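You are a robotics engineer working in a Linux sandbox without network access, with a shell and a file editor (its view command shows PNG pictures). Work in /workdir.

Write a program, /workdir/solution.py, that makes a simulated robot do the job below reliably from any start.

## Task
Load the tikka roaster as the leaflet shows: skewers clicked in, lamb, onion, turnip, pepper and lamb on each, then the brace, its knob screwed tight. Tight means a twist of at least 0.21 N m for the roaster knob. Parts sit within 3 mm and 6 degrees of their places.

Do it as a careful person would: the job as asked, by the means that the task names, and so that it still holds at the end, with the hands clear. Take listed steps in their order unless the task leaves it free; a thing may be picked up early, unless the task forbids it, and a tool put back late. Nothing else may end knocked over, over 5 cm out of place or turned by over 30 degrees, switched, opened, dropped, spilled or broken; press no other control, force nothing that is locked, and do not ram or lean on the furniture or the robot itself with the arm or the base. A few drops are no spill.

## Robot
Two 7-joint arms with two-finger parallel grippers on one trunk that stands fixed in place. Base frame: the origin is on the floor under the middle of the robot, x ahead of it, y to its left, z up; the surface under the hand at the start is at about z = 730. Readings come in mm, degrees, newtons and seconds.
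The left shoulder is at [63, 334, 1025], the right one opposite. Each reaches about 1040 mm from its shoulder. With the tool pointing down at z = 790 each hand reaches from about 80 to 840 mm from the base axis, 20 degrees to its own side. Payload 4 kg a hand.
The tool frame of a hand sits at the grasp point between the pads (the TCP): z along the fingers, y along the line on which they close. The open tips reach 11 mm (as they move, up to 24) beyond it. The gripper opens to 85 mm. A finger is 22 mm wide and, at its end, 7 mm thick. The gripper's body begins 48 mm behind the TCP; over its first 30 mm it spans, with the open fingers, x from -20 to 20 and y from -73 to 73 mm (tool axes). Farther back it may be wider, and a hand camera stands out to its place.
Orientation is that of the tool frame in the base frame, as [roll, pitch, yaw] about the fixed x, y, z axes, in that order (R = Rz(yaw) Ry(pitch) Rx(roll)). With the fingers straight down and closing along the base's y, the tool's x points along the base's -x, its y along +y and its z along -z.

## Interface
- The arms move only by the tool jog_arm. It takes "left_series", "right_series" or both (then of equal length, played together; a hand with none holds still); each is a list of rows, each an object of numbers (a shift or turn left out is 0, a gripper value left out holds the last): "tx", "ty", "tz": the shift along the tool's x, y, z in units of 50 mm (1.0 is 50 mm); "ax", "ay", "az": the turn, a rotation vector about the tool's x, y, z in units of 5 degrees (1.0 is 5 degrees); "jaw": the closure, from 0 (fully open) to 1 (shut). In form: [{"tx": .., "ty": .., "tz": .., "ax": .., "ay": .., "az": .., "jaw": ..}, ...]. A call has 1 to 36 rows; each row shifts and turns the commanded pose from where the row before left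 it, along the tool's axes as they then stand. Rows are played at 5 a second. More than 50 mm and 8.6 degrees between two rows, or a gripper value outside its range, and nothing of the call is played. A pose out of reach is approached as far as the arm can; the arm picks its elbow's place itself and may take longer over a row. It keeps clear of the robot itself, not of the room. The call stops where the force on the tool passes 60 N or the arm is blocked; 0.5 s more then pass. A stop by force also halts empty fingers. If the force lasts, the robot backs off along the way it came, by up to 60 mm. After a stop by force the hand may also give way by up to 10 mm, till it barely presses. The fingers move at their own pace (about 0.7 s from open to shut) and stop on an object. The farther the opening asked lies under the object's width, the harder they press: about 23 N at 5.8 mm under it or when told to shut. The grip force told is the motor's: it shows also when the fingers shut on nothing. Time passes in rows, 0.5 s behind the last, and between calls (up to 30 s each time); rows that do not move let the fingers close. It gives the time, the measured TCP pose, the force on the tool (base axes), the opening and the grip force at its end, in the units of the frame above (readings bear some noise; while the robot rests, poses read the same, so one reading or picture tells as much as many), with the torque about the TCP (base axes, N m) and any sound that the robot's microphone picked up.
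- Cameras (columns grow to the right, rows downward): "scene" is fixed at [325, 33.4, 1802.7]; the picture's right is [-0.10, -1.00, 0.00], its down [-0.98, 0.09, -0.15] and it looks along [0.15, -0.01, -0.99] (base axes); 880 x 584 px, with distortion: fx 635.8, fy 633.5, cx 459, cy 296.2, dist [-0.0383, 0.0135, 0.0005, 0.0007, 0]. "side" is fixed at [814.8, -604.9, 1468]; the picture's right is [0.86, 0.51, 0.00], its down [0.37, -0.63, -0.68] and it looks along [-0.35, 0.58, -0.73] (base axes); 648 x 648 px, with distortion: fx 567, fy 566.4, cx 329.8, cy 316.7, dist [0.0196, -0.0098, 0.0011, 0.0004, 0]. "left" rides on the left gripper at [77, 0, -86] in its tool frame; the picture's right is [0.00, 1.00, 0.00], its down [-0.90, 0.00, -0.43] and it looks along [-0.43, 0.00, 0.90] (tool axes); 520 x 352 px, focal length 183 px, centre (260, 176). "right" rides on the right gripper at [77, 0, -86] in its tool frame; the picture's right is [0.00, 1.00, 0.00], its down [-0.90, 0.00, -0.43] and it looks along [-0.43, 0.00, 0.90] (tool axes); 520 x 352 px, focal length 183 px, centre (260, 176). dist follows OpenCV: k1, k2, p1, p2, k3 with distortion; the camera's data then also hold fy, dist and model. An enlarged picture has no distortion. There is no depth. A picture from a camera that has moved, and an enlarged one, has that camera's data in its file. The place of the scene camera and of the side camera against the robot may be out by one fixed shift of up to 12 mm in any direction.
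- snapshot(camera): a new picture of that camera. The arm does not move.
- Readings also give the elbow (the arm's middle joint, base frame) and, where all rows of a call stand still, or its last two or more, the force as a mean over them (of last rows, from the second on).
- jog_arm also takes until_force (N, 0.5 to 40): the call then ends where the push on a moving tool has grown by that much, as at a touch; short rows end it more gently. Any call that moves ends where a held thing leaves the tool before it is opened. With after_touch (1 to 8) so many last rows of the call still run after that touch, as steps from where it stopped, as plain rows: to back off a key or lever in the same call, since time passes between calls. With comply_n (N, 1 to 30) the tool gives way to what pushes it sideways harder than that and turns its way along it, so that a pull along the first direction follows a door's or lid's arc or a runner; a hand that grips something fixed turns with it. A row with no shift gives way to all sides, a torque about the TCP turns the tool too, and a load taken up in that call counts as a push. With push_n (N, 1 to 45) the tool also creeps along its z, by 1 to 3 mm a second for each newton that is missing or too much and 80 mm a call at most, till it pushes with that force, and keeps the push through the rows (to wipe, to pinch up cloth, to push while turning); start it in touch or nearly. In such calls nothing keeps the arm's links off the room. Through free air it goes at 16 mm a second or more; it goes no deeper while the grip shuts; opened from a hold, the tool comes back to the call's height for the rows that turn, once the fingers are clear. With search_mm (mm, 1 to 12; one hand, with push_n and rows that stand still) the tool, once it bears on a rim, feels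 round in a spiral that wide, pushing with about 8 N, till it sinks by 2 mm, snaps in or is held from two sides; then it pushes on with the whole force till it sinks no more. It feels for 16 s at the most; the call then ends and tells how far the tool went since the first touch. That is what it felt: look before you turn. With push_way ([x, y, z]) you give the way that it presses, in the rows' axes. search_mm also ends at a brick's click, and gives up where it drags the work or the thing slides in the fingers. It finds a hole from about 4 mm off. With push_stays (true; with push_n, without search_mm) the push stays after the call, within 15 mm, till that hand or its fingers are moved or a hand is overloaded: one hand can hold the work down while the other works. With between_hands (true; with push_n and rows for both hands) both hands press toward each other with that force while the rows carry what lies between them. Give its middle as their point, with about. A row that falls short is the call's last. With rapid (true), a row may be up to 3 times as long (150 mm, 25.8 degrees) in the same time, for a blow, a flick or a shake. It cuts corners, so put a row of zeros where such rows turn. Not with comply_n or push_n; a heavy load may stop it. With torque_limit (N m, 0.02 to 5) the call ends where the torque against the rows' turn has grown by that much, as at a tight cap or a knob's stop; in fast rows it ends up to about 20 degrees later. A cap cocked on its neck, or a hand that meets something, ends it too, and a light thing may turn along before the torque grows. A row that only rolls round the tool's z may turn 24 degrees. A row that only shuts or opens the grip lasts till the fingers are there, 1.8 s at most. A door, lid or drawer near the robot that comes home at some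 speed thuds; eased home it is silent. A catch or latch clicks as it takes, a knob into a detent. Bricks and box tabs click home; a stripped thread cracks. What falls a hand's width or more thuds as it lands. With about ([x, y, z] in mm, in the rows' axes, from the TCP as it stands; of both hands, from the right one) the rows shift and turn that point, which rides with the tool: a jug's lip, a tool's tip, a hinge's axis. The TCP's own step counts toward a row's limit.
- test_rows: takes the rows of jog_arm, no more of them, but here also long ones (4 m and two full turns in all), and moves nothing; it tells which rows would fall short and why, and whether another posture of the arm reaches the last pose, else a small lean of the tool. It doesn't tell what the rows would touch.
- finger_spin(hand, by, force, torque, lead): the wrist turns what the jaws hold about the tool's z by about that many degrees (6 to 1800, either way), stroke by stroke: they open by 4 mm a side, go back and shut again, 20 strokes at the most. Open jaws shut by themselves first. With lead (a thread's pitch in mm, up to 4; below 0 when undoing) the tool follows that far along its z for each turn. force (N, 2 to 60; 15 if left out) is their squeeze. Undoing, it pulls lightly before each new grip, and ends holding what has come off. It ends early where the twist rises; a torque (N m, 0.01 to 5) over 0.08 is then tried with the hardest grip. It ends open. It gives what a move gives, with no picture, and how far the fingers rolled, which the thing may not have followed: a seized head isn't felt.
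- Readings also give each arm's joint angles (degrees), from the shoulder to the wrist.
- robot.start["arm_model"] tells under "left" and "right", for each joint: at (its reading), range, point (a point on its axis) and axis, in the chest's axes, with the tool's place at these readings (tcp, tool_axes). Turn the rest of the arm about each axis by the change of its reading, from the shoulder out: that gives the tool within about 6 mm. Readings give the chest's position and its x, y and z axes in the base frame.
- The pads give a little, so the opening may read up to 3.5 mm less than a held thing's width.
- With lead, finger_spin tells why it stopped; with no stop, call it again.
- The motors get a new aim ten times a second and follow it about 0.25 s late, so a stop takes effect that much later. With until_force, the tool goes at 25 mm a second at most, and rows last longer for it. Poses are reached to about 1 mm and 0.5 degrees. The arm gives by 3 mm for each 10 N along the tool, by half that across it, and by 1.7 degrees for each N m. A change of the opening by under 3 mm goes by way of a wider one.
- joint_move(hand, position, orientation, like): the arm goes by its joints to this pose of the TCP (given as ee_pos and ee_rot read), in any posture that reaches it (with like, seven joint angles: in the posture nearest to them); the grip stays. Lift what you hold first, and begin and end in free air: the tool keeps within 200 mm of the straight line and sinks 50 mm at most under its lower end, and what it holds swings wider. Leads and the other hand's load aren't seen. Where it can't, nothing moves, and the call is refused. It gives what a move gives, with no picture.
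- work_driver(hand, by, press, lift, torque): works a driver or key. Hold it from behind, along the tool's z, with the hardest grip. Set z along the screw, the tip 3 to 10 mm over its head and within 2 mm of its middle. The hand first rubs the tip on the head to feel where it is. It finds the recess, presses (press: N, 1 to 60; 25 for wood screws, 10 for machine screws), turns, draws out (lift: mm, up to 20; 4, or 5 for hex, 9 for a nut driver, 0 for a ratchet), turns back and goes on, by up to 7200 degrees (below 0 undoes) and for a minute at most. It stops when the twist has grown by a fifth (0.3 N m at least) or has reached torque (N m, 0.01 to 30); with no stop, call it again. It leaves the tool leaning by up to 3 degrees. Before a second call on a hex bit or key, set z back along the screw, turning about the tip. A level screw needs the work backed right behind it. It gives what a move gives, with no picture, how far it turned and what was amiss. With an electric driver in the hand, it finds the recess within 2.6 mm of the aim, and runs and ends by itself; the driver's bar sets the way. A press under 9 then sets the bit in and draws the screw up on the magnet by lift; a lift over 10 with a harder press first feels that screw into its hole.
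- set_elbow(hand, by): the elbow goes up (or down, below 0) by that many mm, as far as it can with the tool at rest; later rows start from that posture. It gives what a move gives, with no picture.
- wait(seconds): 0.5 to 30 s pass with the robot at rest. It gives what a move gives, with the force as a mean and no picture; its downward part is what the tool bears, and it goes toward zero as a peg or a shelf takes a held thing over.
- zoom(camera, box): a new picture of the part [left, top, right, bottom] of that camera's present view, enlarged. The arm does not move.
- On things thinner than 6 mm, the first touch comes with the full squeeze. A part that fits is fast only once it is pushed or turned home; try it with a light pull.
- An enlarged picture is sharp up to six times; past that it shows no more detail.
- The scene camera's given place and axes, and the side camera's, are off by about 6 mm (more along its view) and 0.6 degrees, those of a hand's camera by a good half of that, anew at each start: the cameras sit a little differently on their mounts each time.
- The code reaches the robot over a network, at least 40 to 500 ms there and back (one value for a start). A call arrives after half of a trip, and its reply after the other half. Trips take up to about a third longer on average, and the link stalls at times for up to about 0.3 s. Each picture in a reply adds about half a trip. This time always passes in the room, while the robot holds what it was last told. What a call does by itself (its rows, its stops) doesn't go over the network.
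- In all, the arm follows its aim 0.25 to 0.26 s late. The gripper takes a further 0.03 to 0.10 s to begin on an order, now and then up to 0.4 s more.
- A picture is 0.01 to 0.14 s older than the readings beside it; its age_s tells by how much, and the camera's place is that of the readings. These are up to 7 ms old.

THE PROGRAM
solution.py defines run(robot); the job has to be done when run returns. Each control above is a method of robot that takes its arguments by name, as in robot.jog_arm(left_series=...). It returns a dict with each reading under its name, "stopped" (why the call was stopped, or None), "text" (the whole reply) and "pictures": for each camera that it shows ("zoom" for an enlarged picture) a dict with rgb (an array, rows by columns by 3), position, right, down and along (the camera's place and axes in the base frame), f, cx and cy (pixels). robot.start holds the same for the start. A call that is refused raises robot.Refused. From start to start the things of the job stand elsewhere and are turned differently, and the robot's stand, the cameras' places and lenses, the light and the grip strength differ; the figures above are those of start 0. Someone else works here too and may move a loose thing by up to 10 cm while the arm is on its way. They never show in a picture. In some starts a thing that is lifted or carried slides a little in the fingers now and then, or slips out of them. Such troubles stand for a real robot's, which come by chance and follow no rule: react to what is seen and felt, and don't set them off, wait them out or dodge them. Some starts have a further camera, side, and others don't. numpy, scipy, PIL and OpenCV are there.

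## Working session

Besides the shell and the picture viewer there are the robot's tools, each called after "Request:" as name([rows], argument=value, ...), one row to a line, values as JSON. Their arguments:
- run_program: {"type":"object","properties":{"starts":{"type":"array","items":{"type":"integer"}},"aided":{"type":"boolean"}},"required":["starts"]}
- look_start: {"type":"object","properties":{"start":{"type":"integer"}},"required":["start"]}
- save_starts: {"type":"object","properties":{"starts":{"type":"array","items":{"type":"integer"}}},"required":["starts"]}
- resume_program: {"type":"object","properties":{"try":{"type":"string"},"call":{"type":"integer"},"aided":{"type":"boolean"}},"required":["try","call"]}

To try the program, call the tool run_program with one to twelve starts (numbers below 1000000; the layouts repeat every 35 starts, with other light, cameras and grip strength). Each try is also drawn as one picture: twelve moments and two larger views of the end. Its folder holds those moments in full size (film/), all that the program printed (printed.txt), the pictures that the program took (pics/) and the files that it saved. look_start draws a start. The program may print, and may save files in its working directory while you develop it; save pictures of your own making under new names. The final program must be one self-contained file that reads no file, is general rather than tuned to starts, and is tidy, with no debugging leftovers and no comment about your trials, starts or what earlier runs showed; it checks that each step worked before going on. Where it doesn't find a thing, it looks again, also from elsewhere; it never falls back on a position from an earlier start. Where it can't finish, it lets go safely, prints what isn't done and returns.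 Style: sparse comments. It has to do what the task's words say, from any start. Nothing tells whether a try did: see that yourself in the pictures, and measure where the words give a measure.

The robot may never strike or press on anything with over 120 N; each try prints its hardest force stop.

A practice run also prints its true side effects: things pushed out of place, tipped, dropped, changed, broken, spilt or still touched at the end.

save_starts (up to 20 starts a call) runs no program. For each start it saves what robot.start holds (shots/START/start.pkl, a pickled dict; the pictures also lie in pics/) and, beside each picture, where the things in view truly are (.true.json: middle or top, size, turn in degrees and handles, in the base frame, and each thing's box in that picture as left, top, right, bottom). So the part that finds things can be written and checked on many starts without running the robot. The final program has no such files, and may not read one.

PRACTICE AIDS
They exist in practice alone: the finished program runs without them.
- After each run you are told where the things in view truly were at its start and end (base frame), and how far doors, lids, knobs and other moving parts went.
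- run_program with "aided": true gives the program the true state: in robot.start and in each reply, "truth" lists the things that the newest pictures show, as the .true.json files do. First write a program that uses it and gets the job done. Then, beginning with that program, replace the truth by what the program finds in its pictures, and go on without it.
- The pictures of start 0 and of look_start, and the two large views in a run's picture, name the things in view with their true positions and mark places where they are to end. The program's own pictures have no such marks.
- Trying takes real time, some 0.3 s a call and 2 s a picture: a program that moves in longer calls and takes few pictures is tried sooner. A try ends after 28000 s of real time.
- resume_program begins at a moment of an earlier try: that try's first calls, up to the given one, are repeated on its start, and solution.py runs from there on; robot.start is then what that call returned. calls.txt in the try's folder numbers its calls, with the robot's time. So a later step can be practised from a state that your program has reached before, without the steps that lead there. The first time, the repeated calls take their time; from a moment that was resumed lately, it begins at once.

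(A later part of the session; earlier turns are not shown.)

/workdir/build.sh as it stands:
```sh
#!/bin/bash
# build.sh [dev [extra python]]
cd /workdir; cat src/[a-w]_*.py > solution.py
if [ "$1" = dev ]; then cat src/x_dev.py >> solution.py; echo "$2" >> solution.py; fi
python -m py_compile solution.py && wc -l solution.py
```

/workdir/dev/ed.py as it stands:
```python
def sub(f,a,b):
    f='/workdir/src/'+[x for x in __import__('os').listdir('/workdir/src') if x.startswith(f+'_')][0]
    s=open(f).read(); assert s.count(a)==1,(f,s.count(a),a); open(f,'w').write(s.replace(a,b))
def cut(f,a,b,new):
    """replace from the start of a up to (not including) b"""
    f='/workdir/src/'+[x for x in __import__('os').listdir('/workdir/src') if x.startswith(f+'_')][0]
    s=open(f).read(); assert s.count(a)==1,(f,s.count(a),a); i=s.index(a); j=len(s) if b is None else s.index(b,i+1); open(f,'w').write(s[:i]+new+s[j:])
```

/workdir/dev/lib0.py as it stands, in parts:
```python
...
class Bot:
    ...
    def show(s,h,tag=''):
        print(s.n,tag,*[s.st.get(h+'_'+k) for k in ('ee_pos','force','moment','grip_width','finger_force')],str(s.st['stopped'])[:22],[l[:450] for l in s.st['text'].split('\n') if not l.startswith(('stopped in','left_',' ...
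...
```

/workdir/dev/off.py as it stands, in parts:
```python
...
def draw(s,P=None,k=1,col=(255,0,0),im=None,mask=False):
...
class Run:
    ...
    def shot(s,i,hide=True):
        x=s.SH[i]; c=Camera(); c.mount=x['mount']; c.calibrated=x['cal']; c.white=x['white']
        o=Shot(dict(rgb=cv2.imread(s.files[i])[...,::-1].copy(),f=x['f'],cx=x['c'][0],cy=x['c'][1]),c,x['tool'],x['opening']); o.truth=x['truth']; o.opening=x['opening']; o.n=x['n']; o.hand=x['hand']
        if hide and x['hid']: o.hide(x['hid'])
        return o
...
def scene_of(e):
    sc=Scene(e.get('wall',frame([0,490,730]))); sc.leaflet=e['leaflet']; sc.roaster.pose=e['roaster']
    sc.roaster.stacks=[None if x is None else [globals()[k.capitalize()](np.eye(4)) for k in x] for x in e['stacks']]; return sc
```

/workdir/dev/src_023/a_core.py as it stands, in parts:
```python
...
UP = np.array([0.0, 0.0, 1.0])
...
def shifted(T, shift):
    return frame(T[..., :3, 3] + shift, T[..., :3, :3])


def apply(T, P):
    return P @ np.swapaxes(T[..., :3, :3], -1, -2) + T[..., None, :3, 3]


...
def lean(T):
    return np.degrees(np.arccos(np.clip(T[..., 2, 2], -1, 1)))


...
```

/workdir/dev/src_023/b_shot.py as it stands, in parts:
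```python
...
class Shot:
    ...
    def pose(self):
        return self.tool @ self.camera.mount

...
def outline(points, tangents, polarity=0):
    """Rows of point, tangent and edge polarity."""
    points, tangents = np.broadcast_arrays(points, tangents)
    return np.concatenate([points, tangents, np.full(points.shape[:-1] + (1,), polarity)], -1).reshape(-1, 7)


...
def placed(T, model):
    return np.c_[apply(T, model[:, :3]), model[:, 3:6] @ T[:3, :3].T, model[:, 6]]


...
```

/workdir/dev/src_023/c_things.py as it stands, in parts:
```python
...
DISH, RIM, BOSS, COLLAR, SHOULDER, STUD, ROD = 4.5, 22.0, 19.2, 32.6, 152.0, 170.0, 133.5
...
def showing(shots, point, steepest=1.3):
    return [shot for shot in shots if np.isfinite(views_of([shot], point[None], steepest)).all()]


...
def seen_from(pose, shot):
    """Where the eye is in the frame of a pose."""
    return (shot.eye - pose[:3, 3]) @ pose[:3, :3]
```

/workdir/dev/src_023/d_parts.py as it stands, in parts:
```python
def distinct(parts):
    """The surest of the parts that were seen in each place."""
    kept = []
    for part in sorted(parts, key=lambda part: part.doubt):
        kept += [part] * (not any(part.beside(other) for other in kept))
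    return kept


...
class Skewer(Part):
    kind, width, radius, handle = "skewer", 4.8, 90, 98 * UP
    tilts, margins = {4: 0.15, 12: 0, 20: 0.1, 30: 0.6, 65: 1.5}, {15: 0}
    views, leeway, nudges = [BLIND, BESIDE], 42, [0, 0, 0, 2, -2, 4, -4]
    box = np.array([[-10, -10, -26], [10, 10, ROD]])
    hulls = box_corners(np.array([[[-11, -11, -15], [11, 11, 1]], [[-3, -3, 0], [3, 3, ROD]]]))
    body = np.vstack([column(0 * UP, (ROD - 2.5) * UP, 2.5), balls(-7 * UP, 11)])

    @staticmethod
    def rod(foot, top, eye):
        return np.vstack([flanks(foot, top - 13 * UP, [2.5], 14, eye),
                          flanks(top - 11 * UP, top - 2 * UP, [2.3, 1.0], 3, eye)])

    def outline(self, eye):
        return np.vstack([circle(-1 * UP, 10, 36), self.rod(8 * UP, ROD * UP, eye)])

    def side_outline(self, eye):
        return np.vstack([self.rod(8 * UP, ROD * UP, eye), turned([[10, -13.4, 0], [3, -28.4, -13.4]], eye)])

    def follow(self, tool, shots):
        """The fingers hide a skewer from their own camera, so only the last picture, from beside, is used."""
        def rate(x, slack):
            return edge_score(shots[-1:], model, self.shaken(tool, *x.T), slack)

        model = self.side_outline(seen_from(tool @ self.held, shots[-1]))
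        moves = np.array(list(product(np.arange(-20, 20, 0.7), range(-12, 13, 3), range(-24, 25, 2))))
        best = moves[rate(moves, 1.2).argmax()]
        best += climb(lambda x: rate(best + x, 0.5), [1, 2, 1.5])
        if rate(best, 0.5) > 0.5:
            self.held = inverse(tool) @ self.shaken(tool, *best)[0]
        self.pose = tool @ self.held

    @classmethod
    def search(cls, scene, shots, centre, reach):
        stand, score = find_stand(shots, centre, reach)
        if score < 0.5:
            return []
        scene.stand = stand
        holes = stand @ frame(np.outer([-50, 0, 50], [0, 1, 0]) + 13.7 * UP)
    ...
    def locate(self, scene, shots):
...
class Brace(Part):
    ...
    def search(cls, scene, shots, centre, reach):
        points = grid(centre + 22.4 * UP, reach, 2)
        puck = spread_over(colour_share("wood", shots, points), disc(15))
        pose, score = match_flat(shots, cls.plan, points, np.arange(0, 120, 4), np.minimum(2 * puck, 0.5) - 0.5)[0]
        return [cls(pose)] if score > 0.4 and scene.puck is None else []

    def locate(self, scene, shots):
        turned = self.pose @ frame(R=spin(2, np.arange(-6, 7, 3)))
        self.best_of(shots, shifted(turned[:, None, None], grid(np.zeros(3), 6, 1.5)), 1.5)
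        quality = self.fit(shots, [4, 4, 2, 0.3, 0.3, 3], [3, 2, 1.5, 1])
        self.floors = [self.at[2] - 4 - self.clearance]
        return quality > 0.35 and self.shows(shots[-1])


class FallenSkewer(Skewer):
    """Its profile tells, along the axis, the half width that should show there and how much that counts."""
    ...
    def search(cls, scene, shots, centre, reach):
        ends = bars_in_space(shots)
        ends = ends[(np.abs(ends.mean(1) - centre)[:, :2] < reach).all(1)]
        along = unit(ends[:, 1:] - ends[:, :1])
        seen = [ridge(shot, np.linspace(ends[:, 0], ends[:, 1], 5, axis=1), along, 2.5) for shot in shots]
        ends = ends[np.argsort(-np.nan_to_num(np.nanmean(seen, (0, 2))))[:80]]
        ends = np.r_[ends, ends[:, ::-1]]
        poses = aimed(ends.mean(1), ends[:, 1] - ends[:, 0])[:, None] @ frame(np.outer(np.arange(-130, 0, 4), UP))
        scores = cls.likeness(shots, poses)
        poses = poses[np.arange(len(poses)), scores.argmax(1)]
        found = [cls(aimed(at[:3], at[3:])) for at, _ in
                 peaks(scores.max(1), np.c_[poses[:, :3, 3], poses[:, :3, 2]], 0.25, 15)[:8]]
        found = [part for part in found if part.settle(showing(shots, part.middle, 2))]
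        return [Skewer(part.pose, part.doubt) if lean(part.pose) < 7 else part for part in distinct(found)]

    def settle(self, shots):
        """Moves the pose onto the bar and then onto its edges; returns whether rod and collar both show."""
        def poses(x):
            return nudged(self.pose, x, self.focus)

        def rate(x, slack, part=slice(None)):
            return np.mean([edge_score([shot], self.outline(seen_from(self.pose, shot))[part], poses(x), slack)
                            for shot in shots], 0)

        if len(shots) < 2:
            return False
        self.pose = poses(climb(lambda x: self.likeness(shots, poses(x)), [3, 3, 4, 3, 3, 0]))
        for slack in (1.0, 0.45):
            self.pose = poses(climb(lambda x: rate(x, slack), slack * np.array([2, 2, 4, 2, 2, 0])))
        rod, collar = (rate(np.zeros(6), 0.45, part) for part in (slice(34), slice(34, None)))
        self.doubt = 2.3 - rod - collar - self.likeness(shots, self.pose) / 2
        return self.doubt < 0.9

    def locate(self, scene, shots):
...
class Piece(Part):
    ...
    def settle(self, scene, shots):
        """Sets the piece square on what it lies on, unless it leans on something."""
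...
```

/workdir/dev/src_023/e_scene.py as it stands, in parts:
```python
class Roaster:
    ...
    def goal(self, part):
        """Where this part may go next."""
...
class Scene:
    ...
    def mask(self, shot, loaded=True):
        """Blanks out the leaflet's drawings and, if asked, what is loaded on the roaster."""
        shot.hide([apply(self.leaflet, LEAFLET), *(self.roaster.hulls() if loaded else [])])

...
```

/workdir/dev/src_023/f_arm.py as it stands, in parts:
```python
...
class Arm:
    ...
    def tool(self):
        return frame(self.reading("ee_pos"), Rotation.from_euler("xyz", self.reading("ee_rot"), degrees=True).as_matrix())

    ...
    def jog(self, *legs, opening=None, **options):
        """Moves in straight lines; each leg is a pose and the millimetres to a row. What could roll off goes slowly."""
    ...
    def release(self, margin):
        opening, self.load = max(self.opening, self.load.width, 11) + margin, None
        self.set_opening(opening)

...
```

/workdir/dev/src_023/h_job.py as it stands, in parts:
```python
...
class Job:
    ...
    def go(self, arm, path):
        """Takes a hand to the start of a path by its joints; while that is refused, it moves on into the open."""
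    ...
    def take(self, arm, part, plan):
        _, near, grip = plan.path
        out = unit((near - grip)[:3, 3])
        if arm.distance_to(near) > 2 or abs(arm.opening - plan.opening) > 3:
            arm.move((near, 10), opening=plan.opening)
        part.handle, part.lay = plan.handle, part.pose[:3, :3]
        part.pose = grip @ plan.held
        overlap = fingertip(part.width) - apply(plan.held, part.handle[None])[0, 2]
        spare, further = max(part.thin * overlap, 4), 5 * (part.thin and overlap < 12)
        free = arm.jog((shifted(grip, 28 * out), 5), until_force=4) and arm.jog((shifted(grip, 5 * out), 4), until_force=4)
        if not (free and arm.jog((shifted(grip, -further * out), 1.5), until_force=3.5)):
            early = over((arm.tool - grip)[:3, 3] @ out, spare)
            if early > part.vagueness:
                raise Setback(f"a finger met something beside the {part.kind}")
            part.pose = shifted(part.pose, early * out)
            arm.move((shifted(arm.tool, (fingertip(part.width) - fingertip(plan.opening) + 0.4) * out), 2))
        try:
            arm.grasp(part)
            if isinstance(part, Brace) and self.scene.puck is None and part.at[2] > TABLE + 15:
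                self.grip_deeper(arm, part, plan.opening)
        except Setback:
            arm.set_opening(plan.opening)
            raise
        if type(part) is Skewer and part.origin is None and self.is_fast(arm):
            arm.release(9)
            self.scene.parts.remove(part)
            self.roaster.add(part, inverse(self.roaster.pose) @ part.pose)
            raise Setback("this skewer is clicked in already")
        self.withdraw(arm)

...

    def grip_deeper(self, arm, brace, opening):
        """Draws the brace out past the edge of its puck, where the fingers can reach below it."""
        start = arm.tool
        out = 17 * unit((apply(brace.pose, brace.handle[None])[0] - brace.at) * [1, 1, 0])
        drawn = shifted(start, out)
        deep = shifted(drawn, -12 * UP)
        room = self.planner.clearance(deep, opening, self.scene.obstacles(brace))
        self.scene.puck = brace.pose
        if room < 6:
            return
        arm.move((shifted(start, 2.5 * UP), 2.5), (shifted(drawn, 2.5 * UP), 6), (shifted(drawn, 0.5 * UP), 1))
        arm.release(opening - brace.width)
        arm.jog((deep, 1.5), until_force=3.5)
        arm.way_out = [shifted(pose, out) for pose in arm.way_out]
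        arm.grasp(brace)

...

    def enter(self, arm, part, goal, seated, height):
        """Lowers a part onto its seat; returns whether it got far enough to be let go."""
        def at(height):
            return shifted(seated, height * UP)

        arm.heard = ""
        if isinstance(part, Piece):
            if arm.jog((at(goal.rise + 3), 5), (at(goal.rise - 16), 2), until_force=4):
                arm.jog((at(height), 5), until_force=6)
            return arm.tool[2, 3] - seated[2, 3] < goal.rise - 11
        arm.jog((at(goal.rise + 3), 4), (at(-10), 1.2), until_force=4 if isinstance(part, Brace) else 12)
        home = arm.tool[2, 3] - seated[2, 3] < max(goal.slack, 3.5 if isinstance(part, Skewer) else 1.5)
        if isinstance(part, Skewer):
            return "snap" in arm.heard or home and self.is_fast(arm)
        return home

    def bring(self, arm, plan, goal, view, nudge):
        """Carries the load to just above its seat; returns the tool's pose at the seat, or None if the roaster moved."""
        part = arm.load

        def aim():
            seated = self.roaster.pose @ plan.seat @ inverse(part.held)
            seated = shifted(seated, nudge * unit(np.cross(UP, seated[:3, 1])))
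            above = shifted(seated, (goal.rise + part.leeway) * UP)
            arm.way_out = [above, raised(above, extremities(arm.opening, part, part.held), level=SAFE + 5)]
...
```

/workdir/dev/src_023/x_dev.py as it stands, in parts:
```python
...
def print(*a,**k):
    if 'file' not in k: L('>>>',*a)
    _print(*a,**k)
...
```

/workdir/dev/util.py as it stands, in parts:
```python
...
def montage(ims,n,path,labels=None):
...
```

```bash
cd /workdir; for s in 1 8 10 12; do echo == $s; grep -E ">>>|CHOOSE|FORCED|found|tighten|CRASH|END|PUTDOWN|LETGO|REFUSED|enter|Error|follow sk|watch" runs/023_start$s/log.txt | cut -c1-150 | tail -32; done;  for s in 0 2 3 4 5 6 11 13; do echo == $s; grep -E "CHOOSE|FORCED|found" runs/023_start$s/log.txt | cut -c1-170 | tail -8; done
```

```text
== 1
  96.8   48 CHOOSE Skewer [ 727.2 -165.7  761.7] doubt 0.00 lean 0 left 5
 146.2   65 FORCED DROP skewer [585.9  21.6 868.2]
 147.7   66 >>> Trying again: the skewer left the fingers.
 175.7   81   found Skewer[586  20 766]0.2 Skewer[ 722 -119  762]0.0 Skewer[714 -69 762]0.0 pic 24 27s
 175.7   81 CHOOSE Skewer [586.2  20.  765.6] doubt 0.17 lean 0 left 5
 209.1   96 >>> Trying again: this skewer is clicked in already.
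 212.0   97 CHOOSE Skewer [ 721.9 -118.6  761.7] doubt 0.00 lean 0 left 4
 265.7  122   enter skewer True r [591.1 115.6 868.6] h56 t20 want 0 got -0.1 side [0.1 0.6] [-0.7  0.2] F [-2.4  0.2 -0.1] sq 39
 272.1  126 CHOOSE Skewer [714.1 -69.3 761.7] doubt 0.00 lean 0 left 3
 319.3  147   enter skewer True r [502.9  72.3 868.1] h41 t20 want 0 got 0.4 side [0.  0.4] [0.  0.9] F [ 0.5 -0.1 -0.3] sq 39
 325.2  151 CHOOSE Brace [774.  316.  752.4] doubt 0.00 lean 0 left 2
 389.3  183   enter brace True l [581.  101.3 892.8] h-123 t12 want 0 got 0.6 side [-0.1 -0.3] [ 0.2 -0.5] F [-0.4  0.7  0.4] sq 42
 395.8  188 CHOOSE Knob [698.5  46.8 739.5] doubt 0.17 lean 0 left 1
 450.5  214   enter knob True l [560.7  71.5 920.9] h-4 t12 want 0 got -4.8 side [-0.3  0.4] [ 1.8 -0.3] F [0.9 2.1 9.8] sq 42
 663.8  236   tighten True 4.9
 671.5  238 >>> The roaster is loaded and its knob is tight.
 671.5  238 END real 575
== 8
  97.2   60 CHOOSE Skewer [ 740.6 -100.1  761.7] doubt 0.00 lean 0 left 5
 139.7   77 FORCED DROP skewer [459.4 107.7 928.2]
 140.9   78 >>> Trying again: the skewer left the fingers.
 161.2   92   found Skewer[458 107 767]0.1 Skewer[ 738 -150  762]0.0 Skewer[ 735 -200  762]0.0 pic 29 23s
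 161.2   92 CHOOSE Skewer [457.7 106.5 766.8] doubt 0.15 lean 0 left 5
 207.8  113   enter skewer True r [456.5 105.3 868. ] h46 t12 want 0 got 3.4 side [-0.2  0.1] [0.  0.3] F [-1.3 -0.3  1. ] sq 20
 212.7  117 CHOOSE Skewer [ 738.  -150.   761.7] doubt 0.00 lean 0 left 4
 253.6  139   enter skewer True r [542.   56.9 868.1] h76 t20 want 0 got 0.2 side [ 0.4 -0.1] [0.  0.4] F [-0.3 -0.1  1.2] sq 20
 258.5  143 CHOOSE Skewer [ 735.4 -199.9  761.7] doubt 0.00 lean 0 left 3
 301.2  166   enter skewer True r [540.4 154.5 868.8] h76 t20 want 0 got 0.2 side [-0.2  0.4] [-0.3 -0.5] F [ 0.1 -0.1  1. ] sq 20
 308.0  170 CHOOSE Brace [778.  310.  752.4] doubt 0.00 lean 0 left 2
 360.6  202   enter brace True l [531.3 140.2 893.8] h-119 t13 want 0 got 0.0 side [-0.1 -0.1] [1.  0.4] F [-0.1 -0.2 -0.3] sq 23
 365.6  207 CHOOSE Knob [398.1  86.1 739. ] doubt 0.21 lean 0 left 1
 381.3  215 >>> Trying again: the knob isn't where it was seen.
 407.6  228   found Knob[398  86 740]0.5 pic 66 20s
 407.6  228 CHOOSE Knob [397.8  86.3 739.5] doubt 0.45 lean 2 left 1
 457.4  254   enter knob True r [511.4 104.2 920.2] h46 t40 want 0 got -0.1 side [-0.3  0.1] [-1.2 -0.3] F [-0.2  0.5  0.3] sq 23
 668.3  275   tighten True 7.9
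 675.3  277 >>> The roaster is loaded and its knob is tight.
 675.3  277 END real 608
== 10
  87.8   48 CHOOSE Skewer [ 734.6 -133.9  761.7] doubt 0.00 lean 0 left 5
 133.5   66 FORCED DROP skewer [606.9  82.6 893.2]
 134.8   67 >>> Trying again: the skewer left the fingers.
 159.2   82   found Skewer[609  82 766]0.1 Skewer[731 -85 762]0.0 Skewer[728 -35 762]0.0 pic 24 43s
 159.2   82 CHOOSE Skewer [608.5  82.2 766.1] doubt 0.06 lean 0 left 5
 212.3  107   enter skewer True r [607.   79.6 869.4] h76 t20 want 0 got 2.2 side [ 0.  -0.4] [-0.3 -0.1] F [-0.3 -0.7 -0.1] sq 23
 217.6  111 CHOOSE Skewer [730.9 -85.2 761.7] doubt 0.00 lean 0 left 4
 263.6  135   enter skewer True r [520.9 127.4 868.3] h46 t20 want 0 got 0.1 side [0.1 0.1] [-0.3  0.3] F [-0.4 -0.9  1.3] sq 24
 268.8  139 CHOOSE Skewer [728.3 -35.3 761.7] doubt 0.00 lean 0 left 3
 314.6  162   enter skewer True r [603.2 175.  867. ] h61 t30 want 0 got 0.1 side [-0.2 -0.1] [ 0.4 -0.3] F [0.7 0.3 1.7] sq 23
 321.9  166 CHOOSE Brace [750.  374.  752.4] doubt 0.00 lean 0 left 2
 383.2  202   enter brace True l [548.1 130.4 892.7] h1 t2 want 0 got 1.3 side [0.3 0.8] [0.7 0.6] F [-0.7 -0.4  0.1] sq 26
 388.9  207 CHOOSE Knob [430.9 209.1 740. ] doubt 0.34 lean 0 left 1
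 430.8  234   enter knob True l [579.8 131.2 919.3] h-14 t-0 want 0 got -1.1 side [0.6 0.8] [-0.2 -0.5] F [-0.1 -0.8  0.5] sq 25
 643.7  255   tighten True 4.9
 650.7  257 >>> The roaster is loaded and its knob is tight.
 650.7  257 END real 573
== 12
  80.2   48 CHOOSE Skewer [733.8 -70.6 761.7] doubt 0.00 lean 0 left 5
 118.6   63 FORCED DROP skewer [609.7  41.5 914.7]
 120.1   64 >>> Trying again: the skewer left the fingers.
 142.9   79   found Skewer[610  41 764]0.1 Skewer[ 726 -124  762]0.0 Skewer[ 718 -174  762]0.0 pic 24 38s
 142.9   79 CHOOSE Skewer [609.5  41.3 763.6] doubt 0.11 lean 0 left 5
 169.0   94 >>> Trying again: this skewer is clicked in already.
 171.7   95 CHOOSE Skewer [ 725.7 -124.4  761.7] doubt 0.00 lean 0 left 4
 214.9  118   enter skewer True r [527.3  94.1 867. ] h41 t20 want 0 got 0.1 side [0.3 0.3] [-0.3 -0.1] F [ 0.1  0.  -0.4] sq 28
 219.9  122 CHOOSE Skewer [ 717.8 -173.8  761.7] doubt 0.00 lean 0 left 3
 266.7  147   enter skewer True r [614.5 136.4 867.9] h41 t20 want 0 got 0.5 side [ 0.2 -0.4] [-0.3  0.1] F [-0.3 -0.2  1.5] sq 28
 272.1  151 CHOOSE Brace [748.  332.  752.4] doubt 0.00 lean 0 left 2
 311.3  173 >>> Trying again: the brace left the fingers.
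 334.9  188   found FallenBrace[688 332 736]0.6 pic 50 21s
 334.9  188 CHOOSE FallenBrace [688.4 332.2 735.9] doubt 0.65 lean 0 left 2
 385.0  214   enter brace True l [553.4  94.3 902.6] h-4 t3 want 0 got 2.4 side [-0.2 -0.3] [-0.6  0.3] F [ 0.9 -0.6  0. ] sq 30
 390.3  219 CHOOSE Knob [325.6 161.4 739.8] doubt 0.18 lean 0 left 1
 421.2  233 >>> Trying again: the knob left the fingers.
 452.0  249   found Knob[402 213 741]0.2 pic 67 22s
 452.0  249 CHOOSE Knob [402.5 213.1 740.8] doubt 0.20 lean 180 left 1
 484.3  265 PUTDOWN knob
 484.3  265   watching 1.2 l [ 256.6   43.3 1112.1] h-105 t-15 holder [450.2  35.8 975.1] h105 t45
 515.2  280 CHOOSE Knob [395.6 -20.1 746.9] doubt 0.21 lean 90 left 1
 556.8  299 REFUSED joint_move it found no way there; nothing moved {'position': array([488., -52., 973.]), 'like': array([  37.,   20.,   28.,  129.,
 580.4  312   enter knob True r [578.8  83.  908.8] h56 t52 want 0 got 0.3 side [-0.4 -0.4] [-0.1 -0.4] F [-0.7  0.1  0.3] sq 31
 815.0  352   tighten False 4.8
 815.0  352 CRASH Traceback (most recent call last):
    return self.tighten(self.roaster.knob)
  File "solution.py", line 2188, in tighten
    if ST['t']>LIMIT: raise TimeoutError
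TimeoutError
 815.0  352 END real 698
== 0
  79.4   48 CHOOSE Skewer [ 730.6 -116.1  761.7] doubt 0.00 lean 0 left 5
 115.7   63 FORCED DROP skewer [665.  -98.6 965.4]
 137.6   77   found FallenSkewer[ 572 -124  746]0.3 FallenSkewer[ 672 -175  737]0.9 Skewer[ 729 -161  762]0.0 Skewer[ 726 -211  762]0.0 pic 24 45s
 137.6   77 CHOOSE FallenSkewer [ 625.5 -109.9  749.3] doubt 0.32 lean 93 left 5
    found += [self] * self.settle(shots)
== 2
 101.2   50 CHOOSE Skewer [ 736.  -162.   761.7] doubt 0.00 lean 0 left 5
 147.4   68 FORCED DROP skewer [565.9  59.  954.7]
 174.2   83   found FallenSkewer[642  30 745]0.3 FallenSkewer[578  14 739]0.9 Skewer[ 736 -119  762]0.0 Skewer[736 -69 762]0.0 pic 24 36s
 174.2   83 CHOOSE FallenSkewer [602.   65.5 759.1] doubt 0.31 lean 105 left 5
    found += [self] * self.settle(shots)
== 3
 142.3   82 CHOOSE Skewer [582.5  23.5 766.8] doubt 0.06 lean 0 left 5
 196.8  111 CHOOSE Skewer [ 726.5 -156.4  761.7] doubt 0.00 lean 0 left 4
 245.6  138 CHOOSE Skewer [ 723.8 -206.4  761.7] doubt 0.00 lean 0 left 3
 304.6  174   found Skewer[501  76 763]0.1 pic 47 28s
 304.6  174 CHOOSE Skewer [501.4  76.3 763.1] doubt 0.08 lean 0 left 3
 374.3  212   found FallenSkewer[508  -3 754]0.1 pic 56 23s
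 374.3  212 CHOOSE FallenSkewer [503.6  51.6 752.8] doubt 0.13 lean 89 left 3
    found += [self] * self.settle(shots)
== 4
 103.1   61 CHOOSE Skewer [ 734.  -216.   761.7] doubt 0.00 lean 0 left 5
 138.8   76 FORCED DROP skewer [ 681.2 -255.8  964.6]
 164.3   91   found Skewer[ 735 -166  762]0.0 Skewer[ 735 -116  762]0.0 pic 29 37s
 190.7  112 CHOOSE Skewer [ 734.  -166.   761.7] doubt 0.00 lean 0 left 5
 258.7  141 CHOOSE Skewer [ 734.  -116.   761.7] doubt 0.00 lean 0 left 4
 307.1  169 CHOOSE Skewer [ 681.9 -256.9  747. ] doubt 0.55 lean 0 left 3
 311.6  174 CHOOSE FallenSkewer [ 676.1 -225.4  777.8] doubt 0.73 lean 39 left 3
    found += [self] * self.settle(shots)
== 5
  81.3   48 CHOOSE Skewer [ 732.  -218.   761.7] doubt 0.00 lean 0 left 5
 118.9   63 FORCED DROP skewer [ 683.8 -252.3  964.9]
 146.2   78   found FallenSkewer[ 763 -313  736]0.6 Skewer[ 732 -164  762]0.0 Skewer[ 732 -114  762]0.0 pic 24 27s
 146.2   78 CHOOSE Skewer [ 731.8 -164.   761.7] doubt 0.00 lean 0 left 5
 203.0  106 CHOOSE Skewer [ 731.8 -114.   761.7] doubt 0.00 lean 0 left 4
 247.4  133 CHOOSE FallenSkewer [ 712.1 -291.8  738.7] doubt 0.64 lean 93 left 3
    found += [self] * self.settle(shots)
== 6
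 124.2   61 CHOOSE Skewer [ 735.2 -112.3  761.7] doubt 0.00 lean 0 left 5
 172.9   79 FORCED DROP skewer [555.6  41.3 960.6]
 199.6   94   found FallenSkewer[626  -8 758]0.3 FallenSkewer[590 -40 740]0.9 Skewer[ 730 -162  762]0.0 Skewer[ 725 -212  762]0.0 pic 29 43s
 199.6   94 CHOOSE FallenSkewer [597.   37.5 747.2] doubt 0.27 lean 79 left 5
    found += [self] * self.settle(shots)
== 11
  80.7   48 CHOOSE Skewer [ 733.2 -243.7  761.7] doubt 0.00 lean 0 left 5
 123.8   65 FORCED DROP skewer [569.5  64.  906. ]
 147.6   81   found FallenSkewer[598 -19 758]0.2 FallenSkewer[541 -48 738]0.9 Skewer[ 728 -194  762]0.0 Skewer[ 723 -144  762]0.0 pic 24 24s
 147.6   81 CHOOSE FallenSkewer [587.1  33.4 747.5] doubt 0.24 lean 79 left 5
    found += [self] * self.settle(shots)
== 13
  74.7   48 CHOOSE Skewer [ 723.2 -147.7  761.7] doubt 0.00 lean 0 left 5
 113.2   65 FORCED DROP skewer [534.1 -75.8 965. ]
 135.5   80   found FallenSkewer[ 599 -183  745]0.4 FallenSkewer[ 580 -221  742]0.8 Skewer[718 -99 762]0.0 Skewer[713 -50 762]0.0 pic 24 50s
 135.5   80 CHOOSE FallenSkewer [ 624.5 -134.4  748.7] doubt 0.40 lean 93 left 5
    found += [self] * self.settle(shots)
```

```bash
cd /workdir/dev; export OMP_NUM_THREADS=1 OPENBLAS_NUM_THREADS=1; python - <<'E'
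from ed import *
sub('d','''        found += [self] * self.settle(shots)
''','''        if self.settle(shots):
            found.append(self)
''')
sub('d','''        found = [part for part in found if part.settle(showing(shots, part.middle, 2))]
        return [Skewer(part.pose, part.doubt) if lean(part.pose) < 7 else part for part in distinct(found)]
''','''        found = distinct(part for part in found if part.settle(showing(shots, part.middle, 2)))
        return [Skewer(part.pose, part.doubt) if lean(part.pose) < 7 else part
                for part in found if part.doubt < found[0].doubt + 0.35]
''')
cut('h','        if type(part) is Skewer and part.origin is None and','            arm.release(9)\n            self.scene.parts.remove','''        if type(part) is Skewer and part.origin is None and self.click(arm, arm.tool):
''')
sub('h','this skewer is clicked in already','this skewer stood in a socket and only had to be clicked in')
cut('h','''    @staticmethod
    def is_fast''','    def grip_deeper','')
cut('h','    def enter(','    def bring(','''    @staticmethod
    def click(arm, seated):
        """Pushes a skewer home; returns whether it snapped in or bears a light pull."""
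        arm.heard = ""
        arm.jog((shifted(seated, -10 * UP), 1.2), until_force=12)
        home = arm.tool[2, 3] - seated[2, 3] < 3.5
        return "snap" in arm.heard or home and not arm.jog((shifted(arm.tool, 7 * UP), 0.7), until_force=3)

    def enter(self, arm, part, goal, seated, height):
        """Lowers a part onto its seat; returns whether it got far enough to be let go."""
        def at(height):
            return shifted(seated, height * UP)

        if isinstance(part, Skewer):
            return arm.jog((at(goal.rise + 5), 4), until_force=5) and self.click(arm, seated)
        if isinstance(part, Piece):
            if arm.jog((at(goal.rise + 3), 5), (at(goal.rise - 16), 2), until_force=4):
                arm.jog((at(height), 5), until_force=6)
            return arm.tool[2, 3] - seated[2, 3] < goal.rise - 11
        arm.jog((at(goal.rise + 3), 4), (at(-10), 1.2), until_force=4 if isinstance(part, Brace) else 12)
        return arm.tool[2, 3] - seated[2, 3] < max(goal.slack, 1.5)

''')
E
cat > l1.py <<'E'
from off import *
ims=[]
for nm in sys.argv[1:]:
    r=Run(nm); e=[e for e in r.EV if e['name']=='again'][-1]; sc=scene_of(e); k,pose,d=min([f for f in e['found'] if f[0]=='FallenSkewer'],key=lambda f:f[2])
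    n=len(r.SH); S=[r.shot(n-3),r.shot(n-1)]; p=FallenSkewer(pose,d); t=time.time(); ok=p.locate(sc,S)
    print(nm,ok,'%.2f'%p.doubt,p.at-pose[:3,3],'lean %.1f %.1f'%(lean(pose),lean(p.pose)),apply(p.pose,ROD*UP[None])-apply(pose,ROD*UP[None]),'%.0fs'%(time.time()-t))
    for s in S: ims.append(draw(s,placed(p.pose,p.outline(seen_from(p.pose,s))),k=1))
montage(ims,'/workdir/v/a.png',4) if 0 else cv2.imwrite('../v/a.png',np.vstack([np.hstack([cv2.resize(i,(390,264)) for i in (ims+[ims[0]*0]*3)[j:j+4]]) for j in range(0,len(ims),4)])[...,::-1])
E
python l1.py 023_0 023_2 023_3 023_5 023_6 023_11 023_13; awk '$1>100 && $1<400' ../runs/023_start3/log.txt | grep -vE "swing|roaster q|route|at grip|picking" | cut -c1-170; grep -B3 -A8 "FORCED" ../runs/023_start1/log.txt ../runs/023_start12/log.txt -h| grep heard
```

```text
023_0 True 0.60 [-0.14  0.2  -0.53] lean 93.2 93.2 [[-0.07 -0.06 -0.4 ]] 4s
023_2 True 0.67 [-4.95 18.15 -7.28] lean 105.2 91.8 [[-19.36  -1.71  23.57]] 3s
023_3 True 0.18 [ 0.26 -1.02  0.54] lean 88.6 88.3 [[ 0.06 -1.02  1.24]] 3s
023_5 False 1.08 [0.59 0.19 2.64] lean 93.2 93.4 [[0.57 0.24 2.01]] 3s
023_6 True 0.34 [-0.2   0.25  0.06] lean 78.6 76.5 [[-1.19  0.89  4.91]] 4s
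023_11 True 0.27 [-0.8   1.64 -0.24] lean 78.8 77.7 [[-1.73  1.95  2.12]] 3s
023_13 True 0.49 [ 0.35  1.7  -1.  ] lean 93.4 92.6 [[1.72 0.87 0.83]] 3s
 106.6   61   grasp skewer w 4.7 F 41.7 force [-0.6  0.1  0.8]
 113.5   63   glide 1 dq 23 off 25 miss 3.5 [ 537.2   18.2 1071.5] h72 t12
 118.4   66 FORCED DROP skewer [580.6  25.4 880. ]
 119.6   67    jog_arm heard: thud | None [579.5  23.4 985.5] F [-0.3  0.2 -0.7]
 119.6   67 >>> Trying again: the skewer left the fingers.
 122.1   69 LOOK skewer [580.5  25.6 879.9]
 142.3   82   found Skewer[583  23 767]0.1 Skewer[ 726 -156  762]0.0 Skewer[ 724 -206  762]0.0 pic 24 43s
 142.3   82 CHOOSE Skewer [582.5  23.5 766.8] doubt 0.06 lean 0 left 5
 153.2   87   locate skewer True [582.1  23.7 766.9] d [-0.4  0.2  0. ] lean 0 [0.92, 0.9, 0.06]  pic 30
 157.1   90   locate skewer True [582.4  23.4 766.9] d [ 0.3 -0.3 -0. ] lean 0 [0.79, 0.91, 0.06]  pic 31
 165.9   95   grasp skewer w 4.6 F 41.9 force [-0.4 -0.2  0.2]
 173.8   98   glide 1 dq 7 off 2 miss 2.2 [ 539.9   16.8 1070.5] h72 t12
 191.9  107    jog_arm heard: snap | stopped in row 30 (right hand): touch [581.7  21.4 871.7] F [2.1 1.5 0.6]
 191.9  107   enter skewer True r [581.4  22.2 868.6] h72 t12 want 0 got 3.1 side [0.  0.9] [ 0.3 -0.8] F [2.1 1.5 0.6] sq 42
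 196.8  111   confirm skewer True [0.76, 0.96] pic 34
 196.8  111 CHOOSE Skewer [ 726.5 -156.4  761.7] doubt 0.00 lean 0 left 4
 201.5  116   locate skewer True [ 726.2 -153.   761.7] d [-0.3  3.4  0. ] lean 0 [0.76, 0.86, 0.0]  pic 37
 205.5  119   locate skewer True [ 726.2 -153.   761.8] d [-0.  -0.   0.1] lean 0 [0.83, 0.94, 0.0]  pic 38
 213.1  123   grasp skewer w 5.0 F 41.3 force [0.9 0.  0.1]
 220.6  125   glide 1 dq 34 off 22 miss 1.8 [ 511.2   -1.  1070.3] h57 t20
 240.3  134    jog_arm heard: snap | stopped in row 33 (right hand): touch [586.4 118.9 868.6] F [ 0.2 -0.2  1.8]
 240.3  134   enter skewer True r [586.2 118.4 868.1] h57 t20 want 0 got 0.5 side [-0.3 -0.1] [0.2 0.5] F [ 0.2 -0.2  1.8] sq 42
 245.6  138   confirm skewer True [0.8, 0.91] pic 41
 245.6  138 CHOOSE Skewer [ 723.8 -206.4  761.7] doubt 0.00 lean 0 left 3
 250.8  144   locate skewer True [ 723.2 -203.2  761.7] d [-0.6  3.2 -0. ] lean 2 [0.66, 0.86, 0.0]  pic 44
 254.8  147   locate skewer True [ 723.7 -203.3  761.7] d [ 0.5 -0.1  0.1] lean 3 [0.77, 0.96, 0.0]  pic 45
 263.3  152   grasp skewer w 5.0 F 42.0 force [-0.3  0.4  0.3]
 271.7  154   glide 1 dq 50 off 15 miss 1.8 [ 493.    17.8 1072.4] h42 t20
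 277.2  158    jog_arm heard: thud | stopped in row 10 (right hand): the held thing left the tool [ 498.6   75.9 1003.2] F [ 0.  0. -1.]
 277.2  158 >>> Trying again: the skewer left the fingers.
 279.4  160 LOOK skewer [499.8  77.5 896.5]
 304.6  174   found Skewer[501  76 763]0.1 pic 47 28s
 304.6  174 CHOOSE Skewer [501.4  76.3 763.1] doubt 0.08 lean 0 left 3
 317.8  180   locate skewer True [501.   75.9 763.1] d [-0.4 -0.4  0.1] lean 0 [0.77, 0.89, 0.08]  pic 53
 321.9  183   locate skewer True [501.   76.2 763.2] d [-0.1  0.3  0.1] lean 0 [0.85, 0.91, 0.08]  pic 54
 330.6  188   grasp skewer w 4.7 F 41.7 force [-0.1 -0.1  0.3]
 337.9  191   glide 1 dq 6 off 7 miss 1.8 [ 500.3   60.5 1070.2] h12 t12
 344.3  195    jog_arm heard: thud | stopped in row 17 (left hand): the held thing left the tool [500.   76.8 970.2] F [ 0.9 -0.3 -0.8]
 344.3  195 >>> Trying again: the skewer left the fingers.
 346.8  197 LOOK skewer [500.8  77.2 864.1]
 374.3  212   found FallenSkewer[508  -3 754]0.1 pic 56 23s
 374.3  212 CHOOSE FallenSkewer [503.6  51.6 752.8] doubt 0.13 lean 89 left 3
 395.2  221 CRASH Traceback (most recent call last):
 395.2  221 END real 367
 147.7   66    jog_arm heard: thud | None [585.   19.3 973.9] F [ 1.1  0.4 -0.1]
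 120.1   64    jog_arm heard: thud | None [ 609.1   39.2 1019.5] F [-0.7  0.4 -0.5]
```

View /workdir/v/a.png

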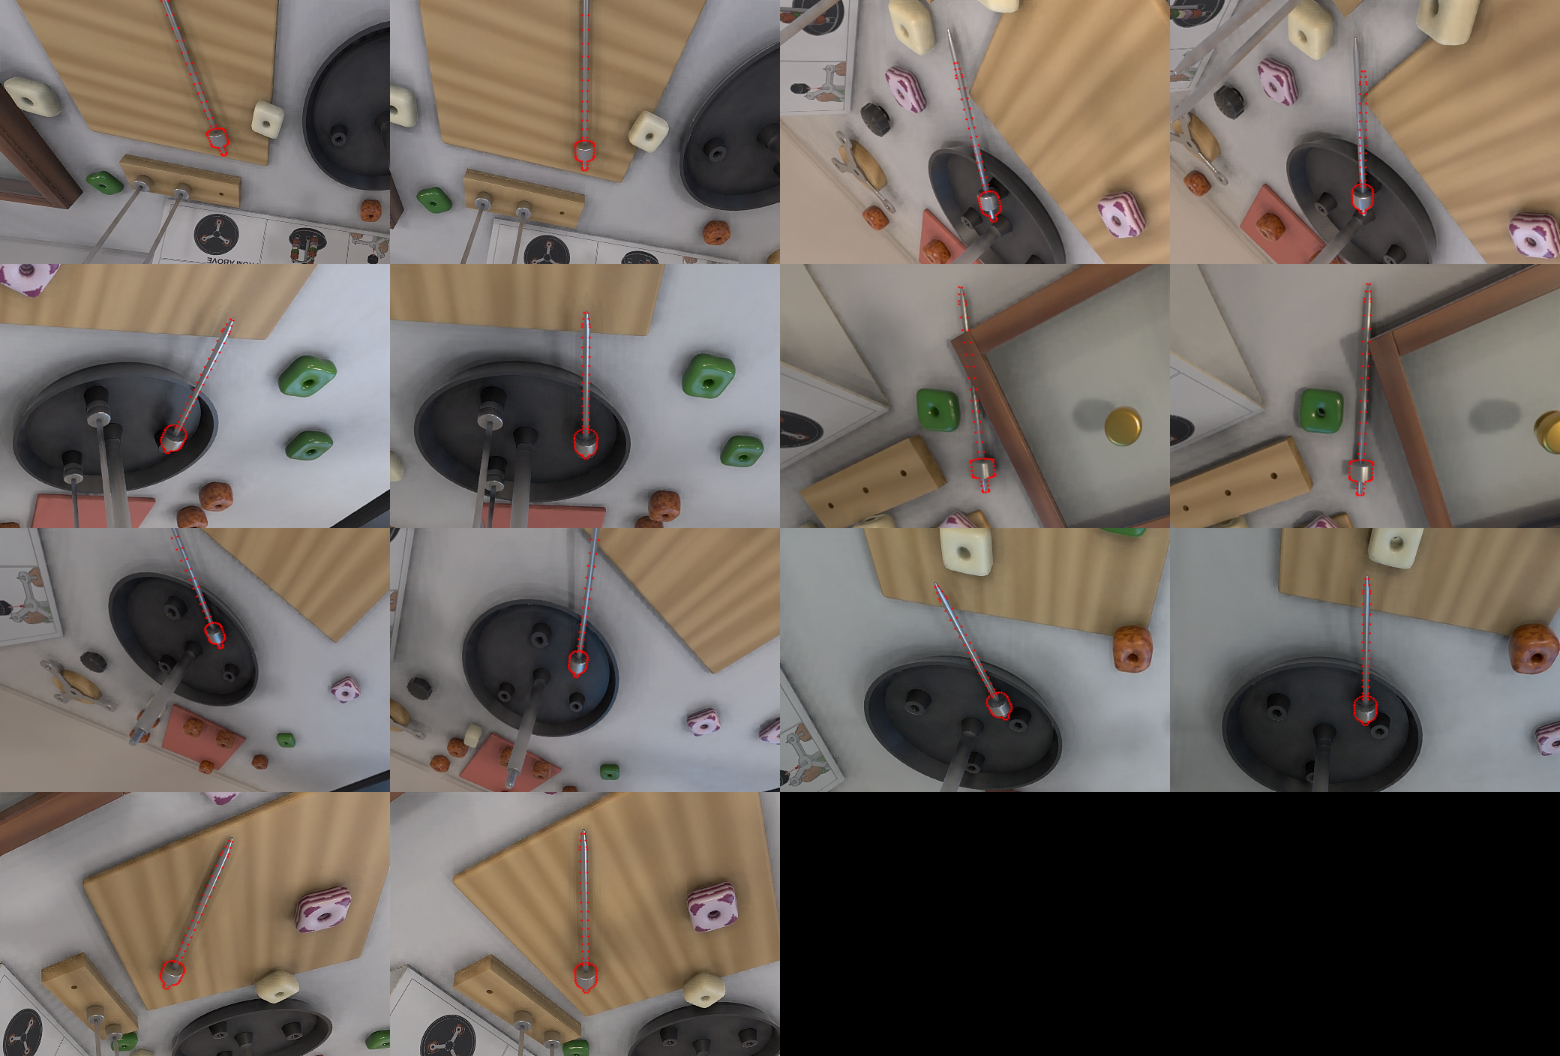

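```bash
cd /workdir/dev; export OMP_NUM_THREADS=1 OPENBLAS_NUM_THREADS=1; cat > l2.py <<'E'
from off import *
r=Run('023_2'); e=[e for e in r.EV if e['name']=='again'][-1]; sc=scene_of(e); k,pose,d=min([f for f in e['found'] if f[0]=='FallenSkewer'],key=lambda f:f[2])
n=len(r.SH); S=[r.shot(n-3),r.shot(n-1)]; p=FallenSkewer(pose,d)
for s in S: sc.mask(s)
orig=FallenSkewer.settle
def st(s,sh):
    a=s.pose; o=orig(s,sh); print(a[:3,3],'%.0f'%lean(a),'->',s.at,s.middle,'%.0f %.2f'%(lean(s.pose),s.doubt),len(sh)); return o
FallenSkewer.settle=st
F=p.search(sc,S,p.middle,100); print(p.middle,[(f.middle,f.doubt) for f in F])
ims=[draw(s,placed(pose,p.outline(seen_from(pose,s))),k=1) for s in [r.shot(i) for i in e['shots']]+S]
cv2.imwrite('../v/a.png',np.vstack([np.hstack(ims[j:j+3]) for j in (0,3)])[...,::-1])
E
python l2.py
```

```text
[595.25 100.1  745.  ] 90 -> [597.04  83.69 751.87] [630.86  40.35 750.11] 92 0.56 2
[ 673.86 -122.07  792.29] 112 -> [ 668.37 -126.75  796.57] [667.42 -76.23 774.85] 113 1.25 2
[666.58 -10.98 747.48] 68 -> [671.8   -6.54 737.39] [671.92 -54.36 764.55] 60 1.30 2
[598.19  63.57 763.15] 97 -> [595.74  74.47 758.76] [636.4   38.99 748.13] 101 0.75 2
[704.55 -18.15 794.43] 122 -> [704.55 -18.15 794.43] [710.42  27.92 764.96] 122 0.00 1
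[715.2   63.24 742.59] 58 -> [715.2   63.24 742.59] [709.17  17.13 771.96] 58 0.00 1
[611.59  70.62 745.  ] 90 -> [601.88  82.92 736.67] [637.52  41.2  740.47] 86 0.92 2
[608.96  51.99 754.8 ] 104 -> [604.31  68.98 749.3 ] [643.66  31.26 741.9 ] 98 0.96 2
[641.74  30.38 744.68] [(array([630.86,  40.35, 750.11]), np.float64(0.5606022949382665))]
```

View /workdir/v/a.png

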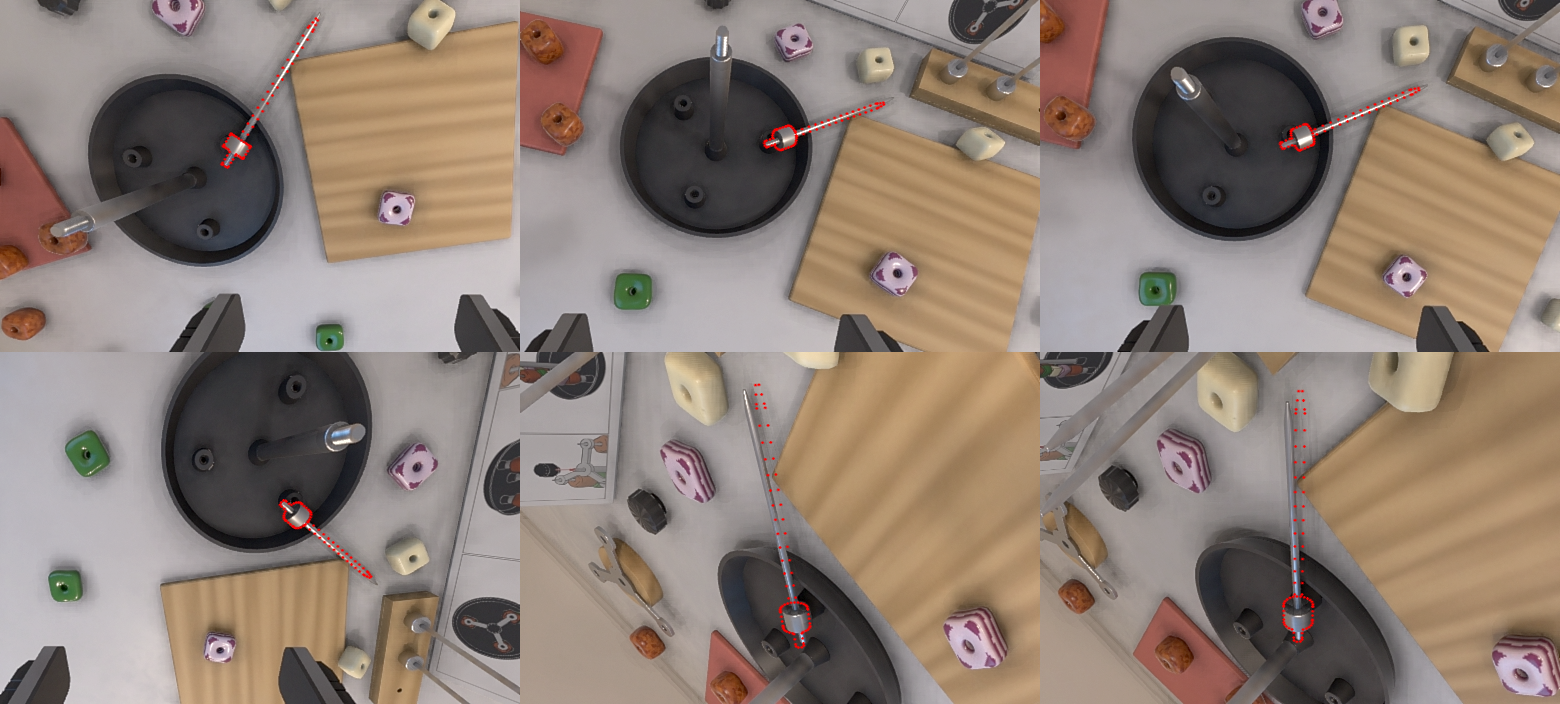

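```bash
cd /workdir/dev; export OMP_NUM_THREADS=1 OPENBLAS_NUM_THREADS=1; python - <<'E'
from ed import *
sub('d','''    def settle(self, shots):
        """Moves the pose onto the bar and then onto its edges; returns whether rod and collar both show."""''','''    def settle(self, shots, most_doubt=0.9):
        """Moves the pose onto the bar and then onto its edges; returns whether rod and collar show well enough."""''')
sub('d','return self.doubt < 0.9\n','return self.doubt < most_doubt\n')
sub('d','''        if self.settle(shots):
            found.append(self)
        if found:
            self.pose = min(found, key=lambda part: part.doubt).pose
''','''        if self.settle(shots, 1.15):
            found.append(self)
        if found:
            self.pose = min(found, key=lambda part: part.doubt).pose
''')
E
cd ..; ./build.sh dev "LAYERS[:]=[]; LIMIT=1000; DROPS.update(skewer=1)
_l=Roaster.lacking
Roaster.lacking=lambda s:[k for k in _l(s) if k is Skewer]"; rm -rf dev/src_023; cp -r src dev/src_024
```

```text
2424 solution.py
```

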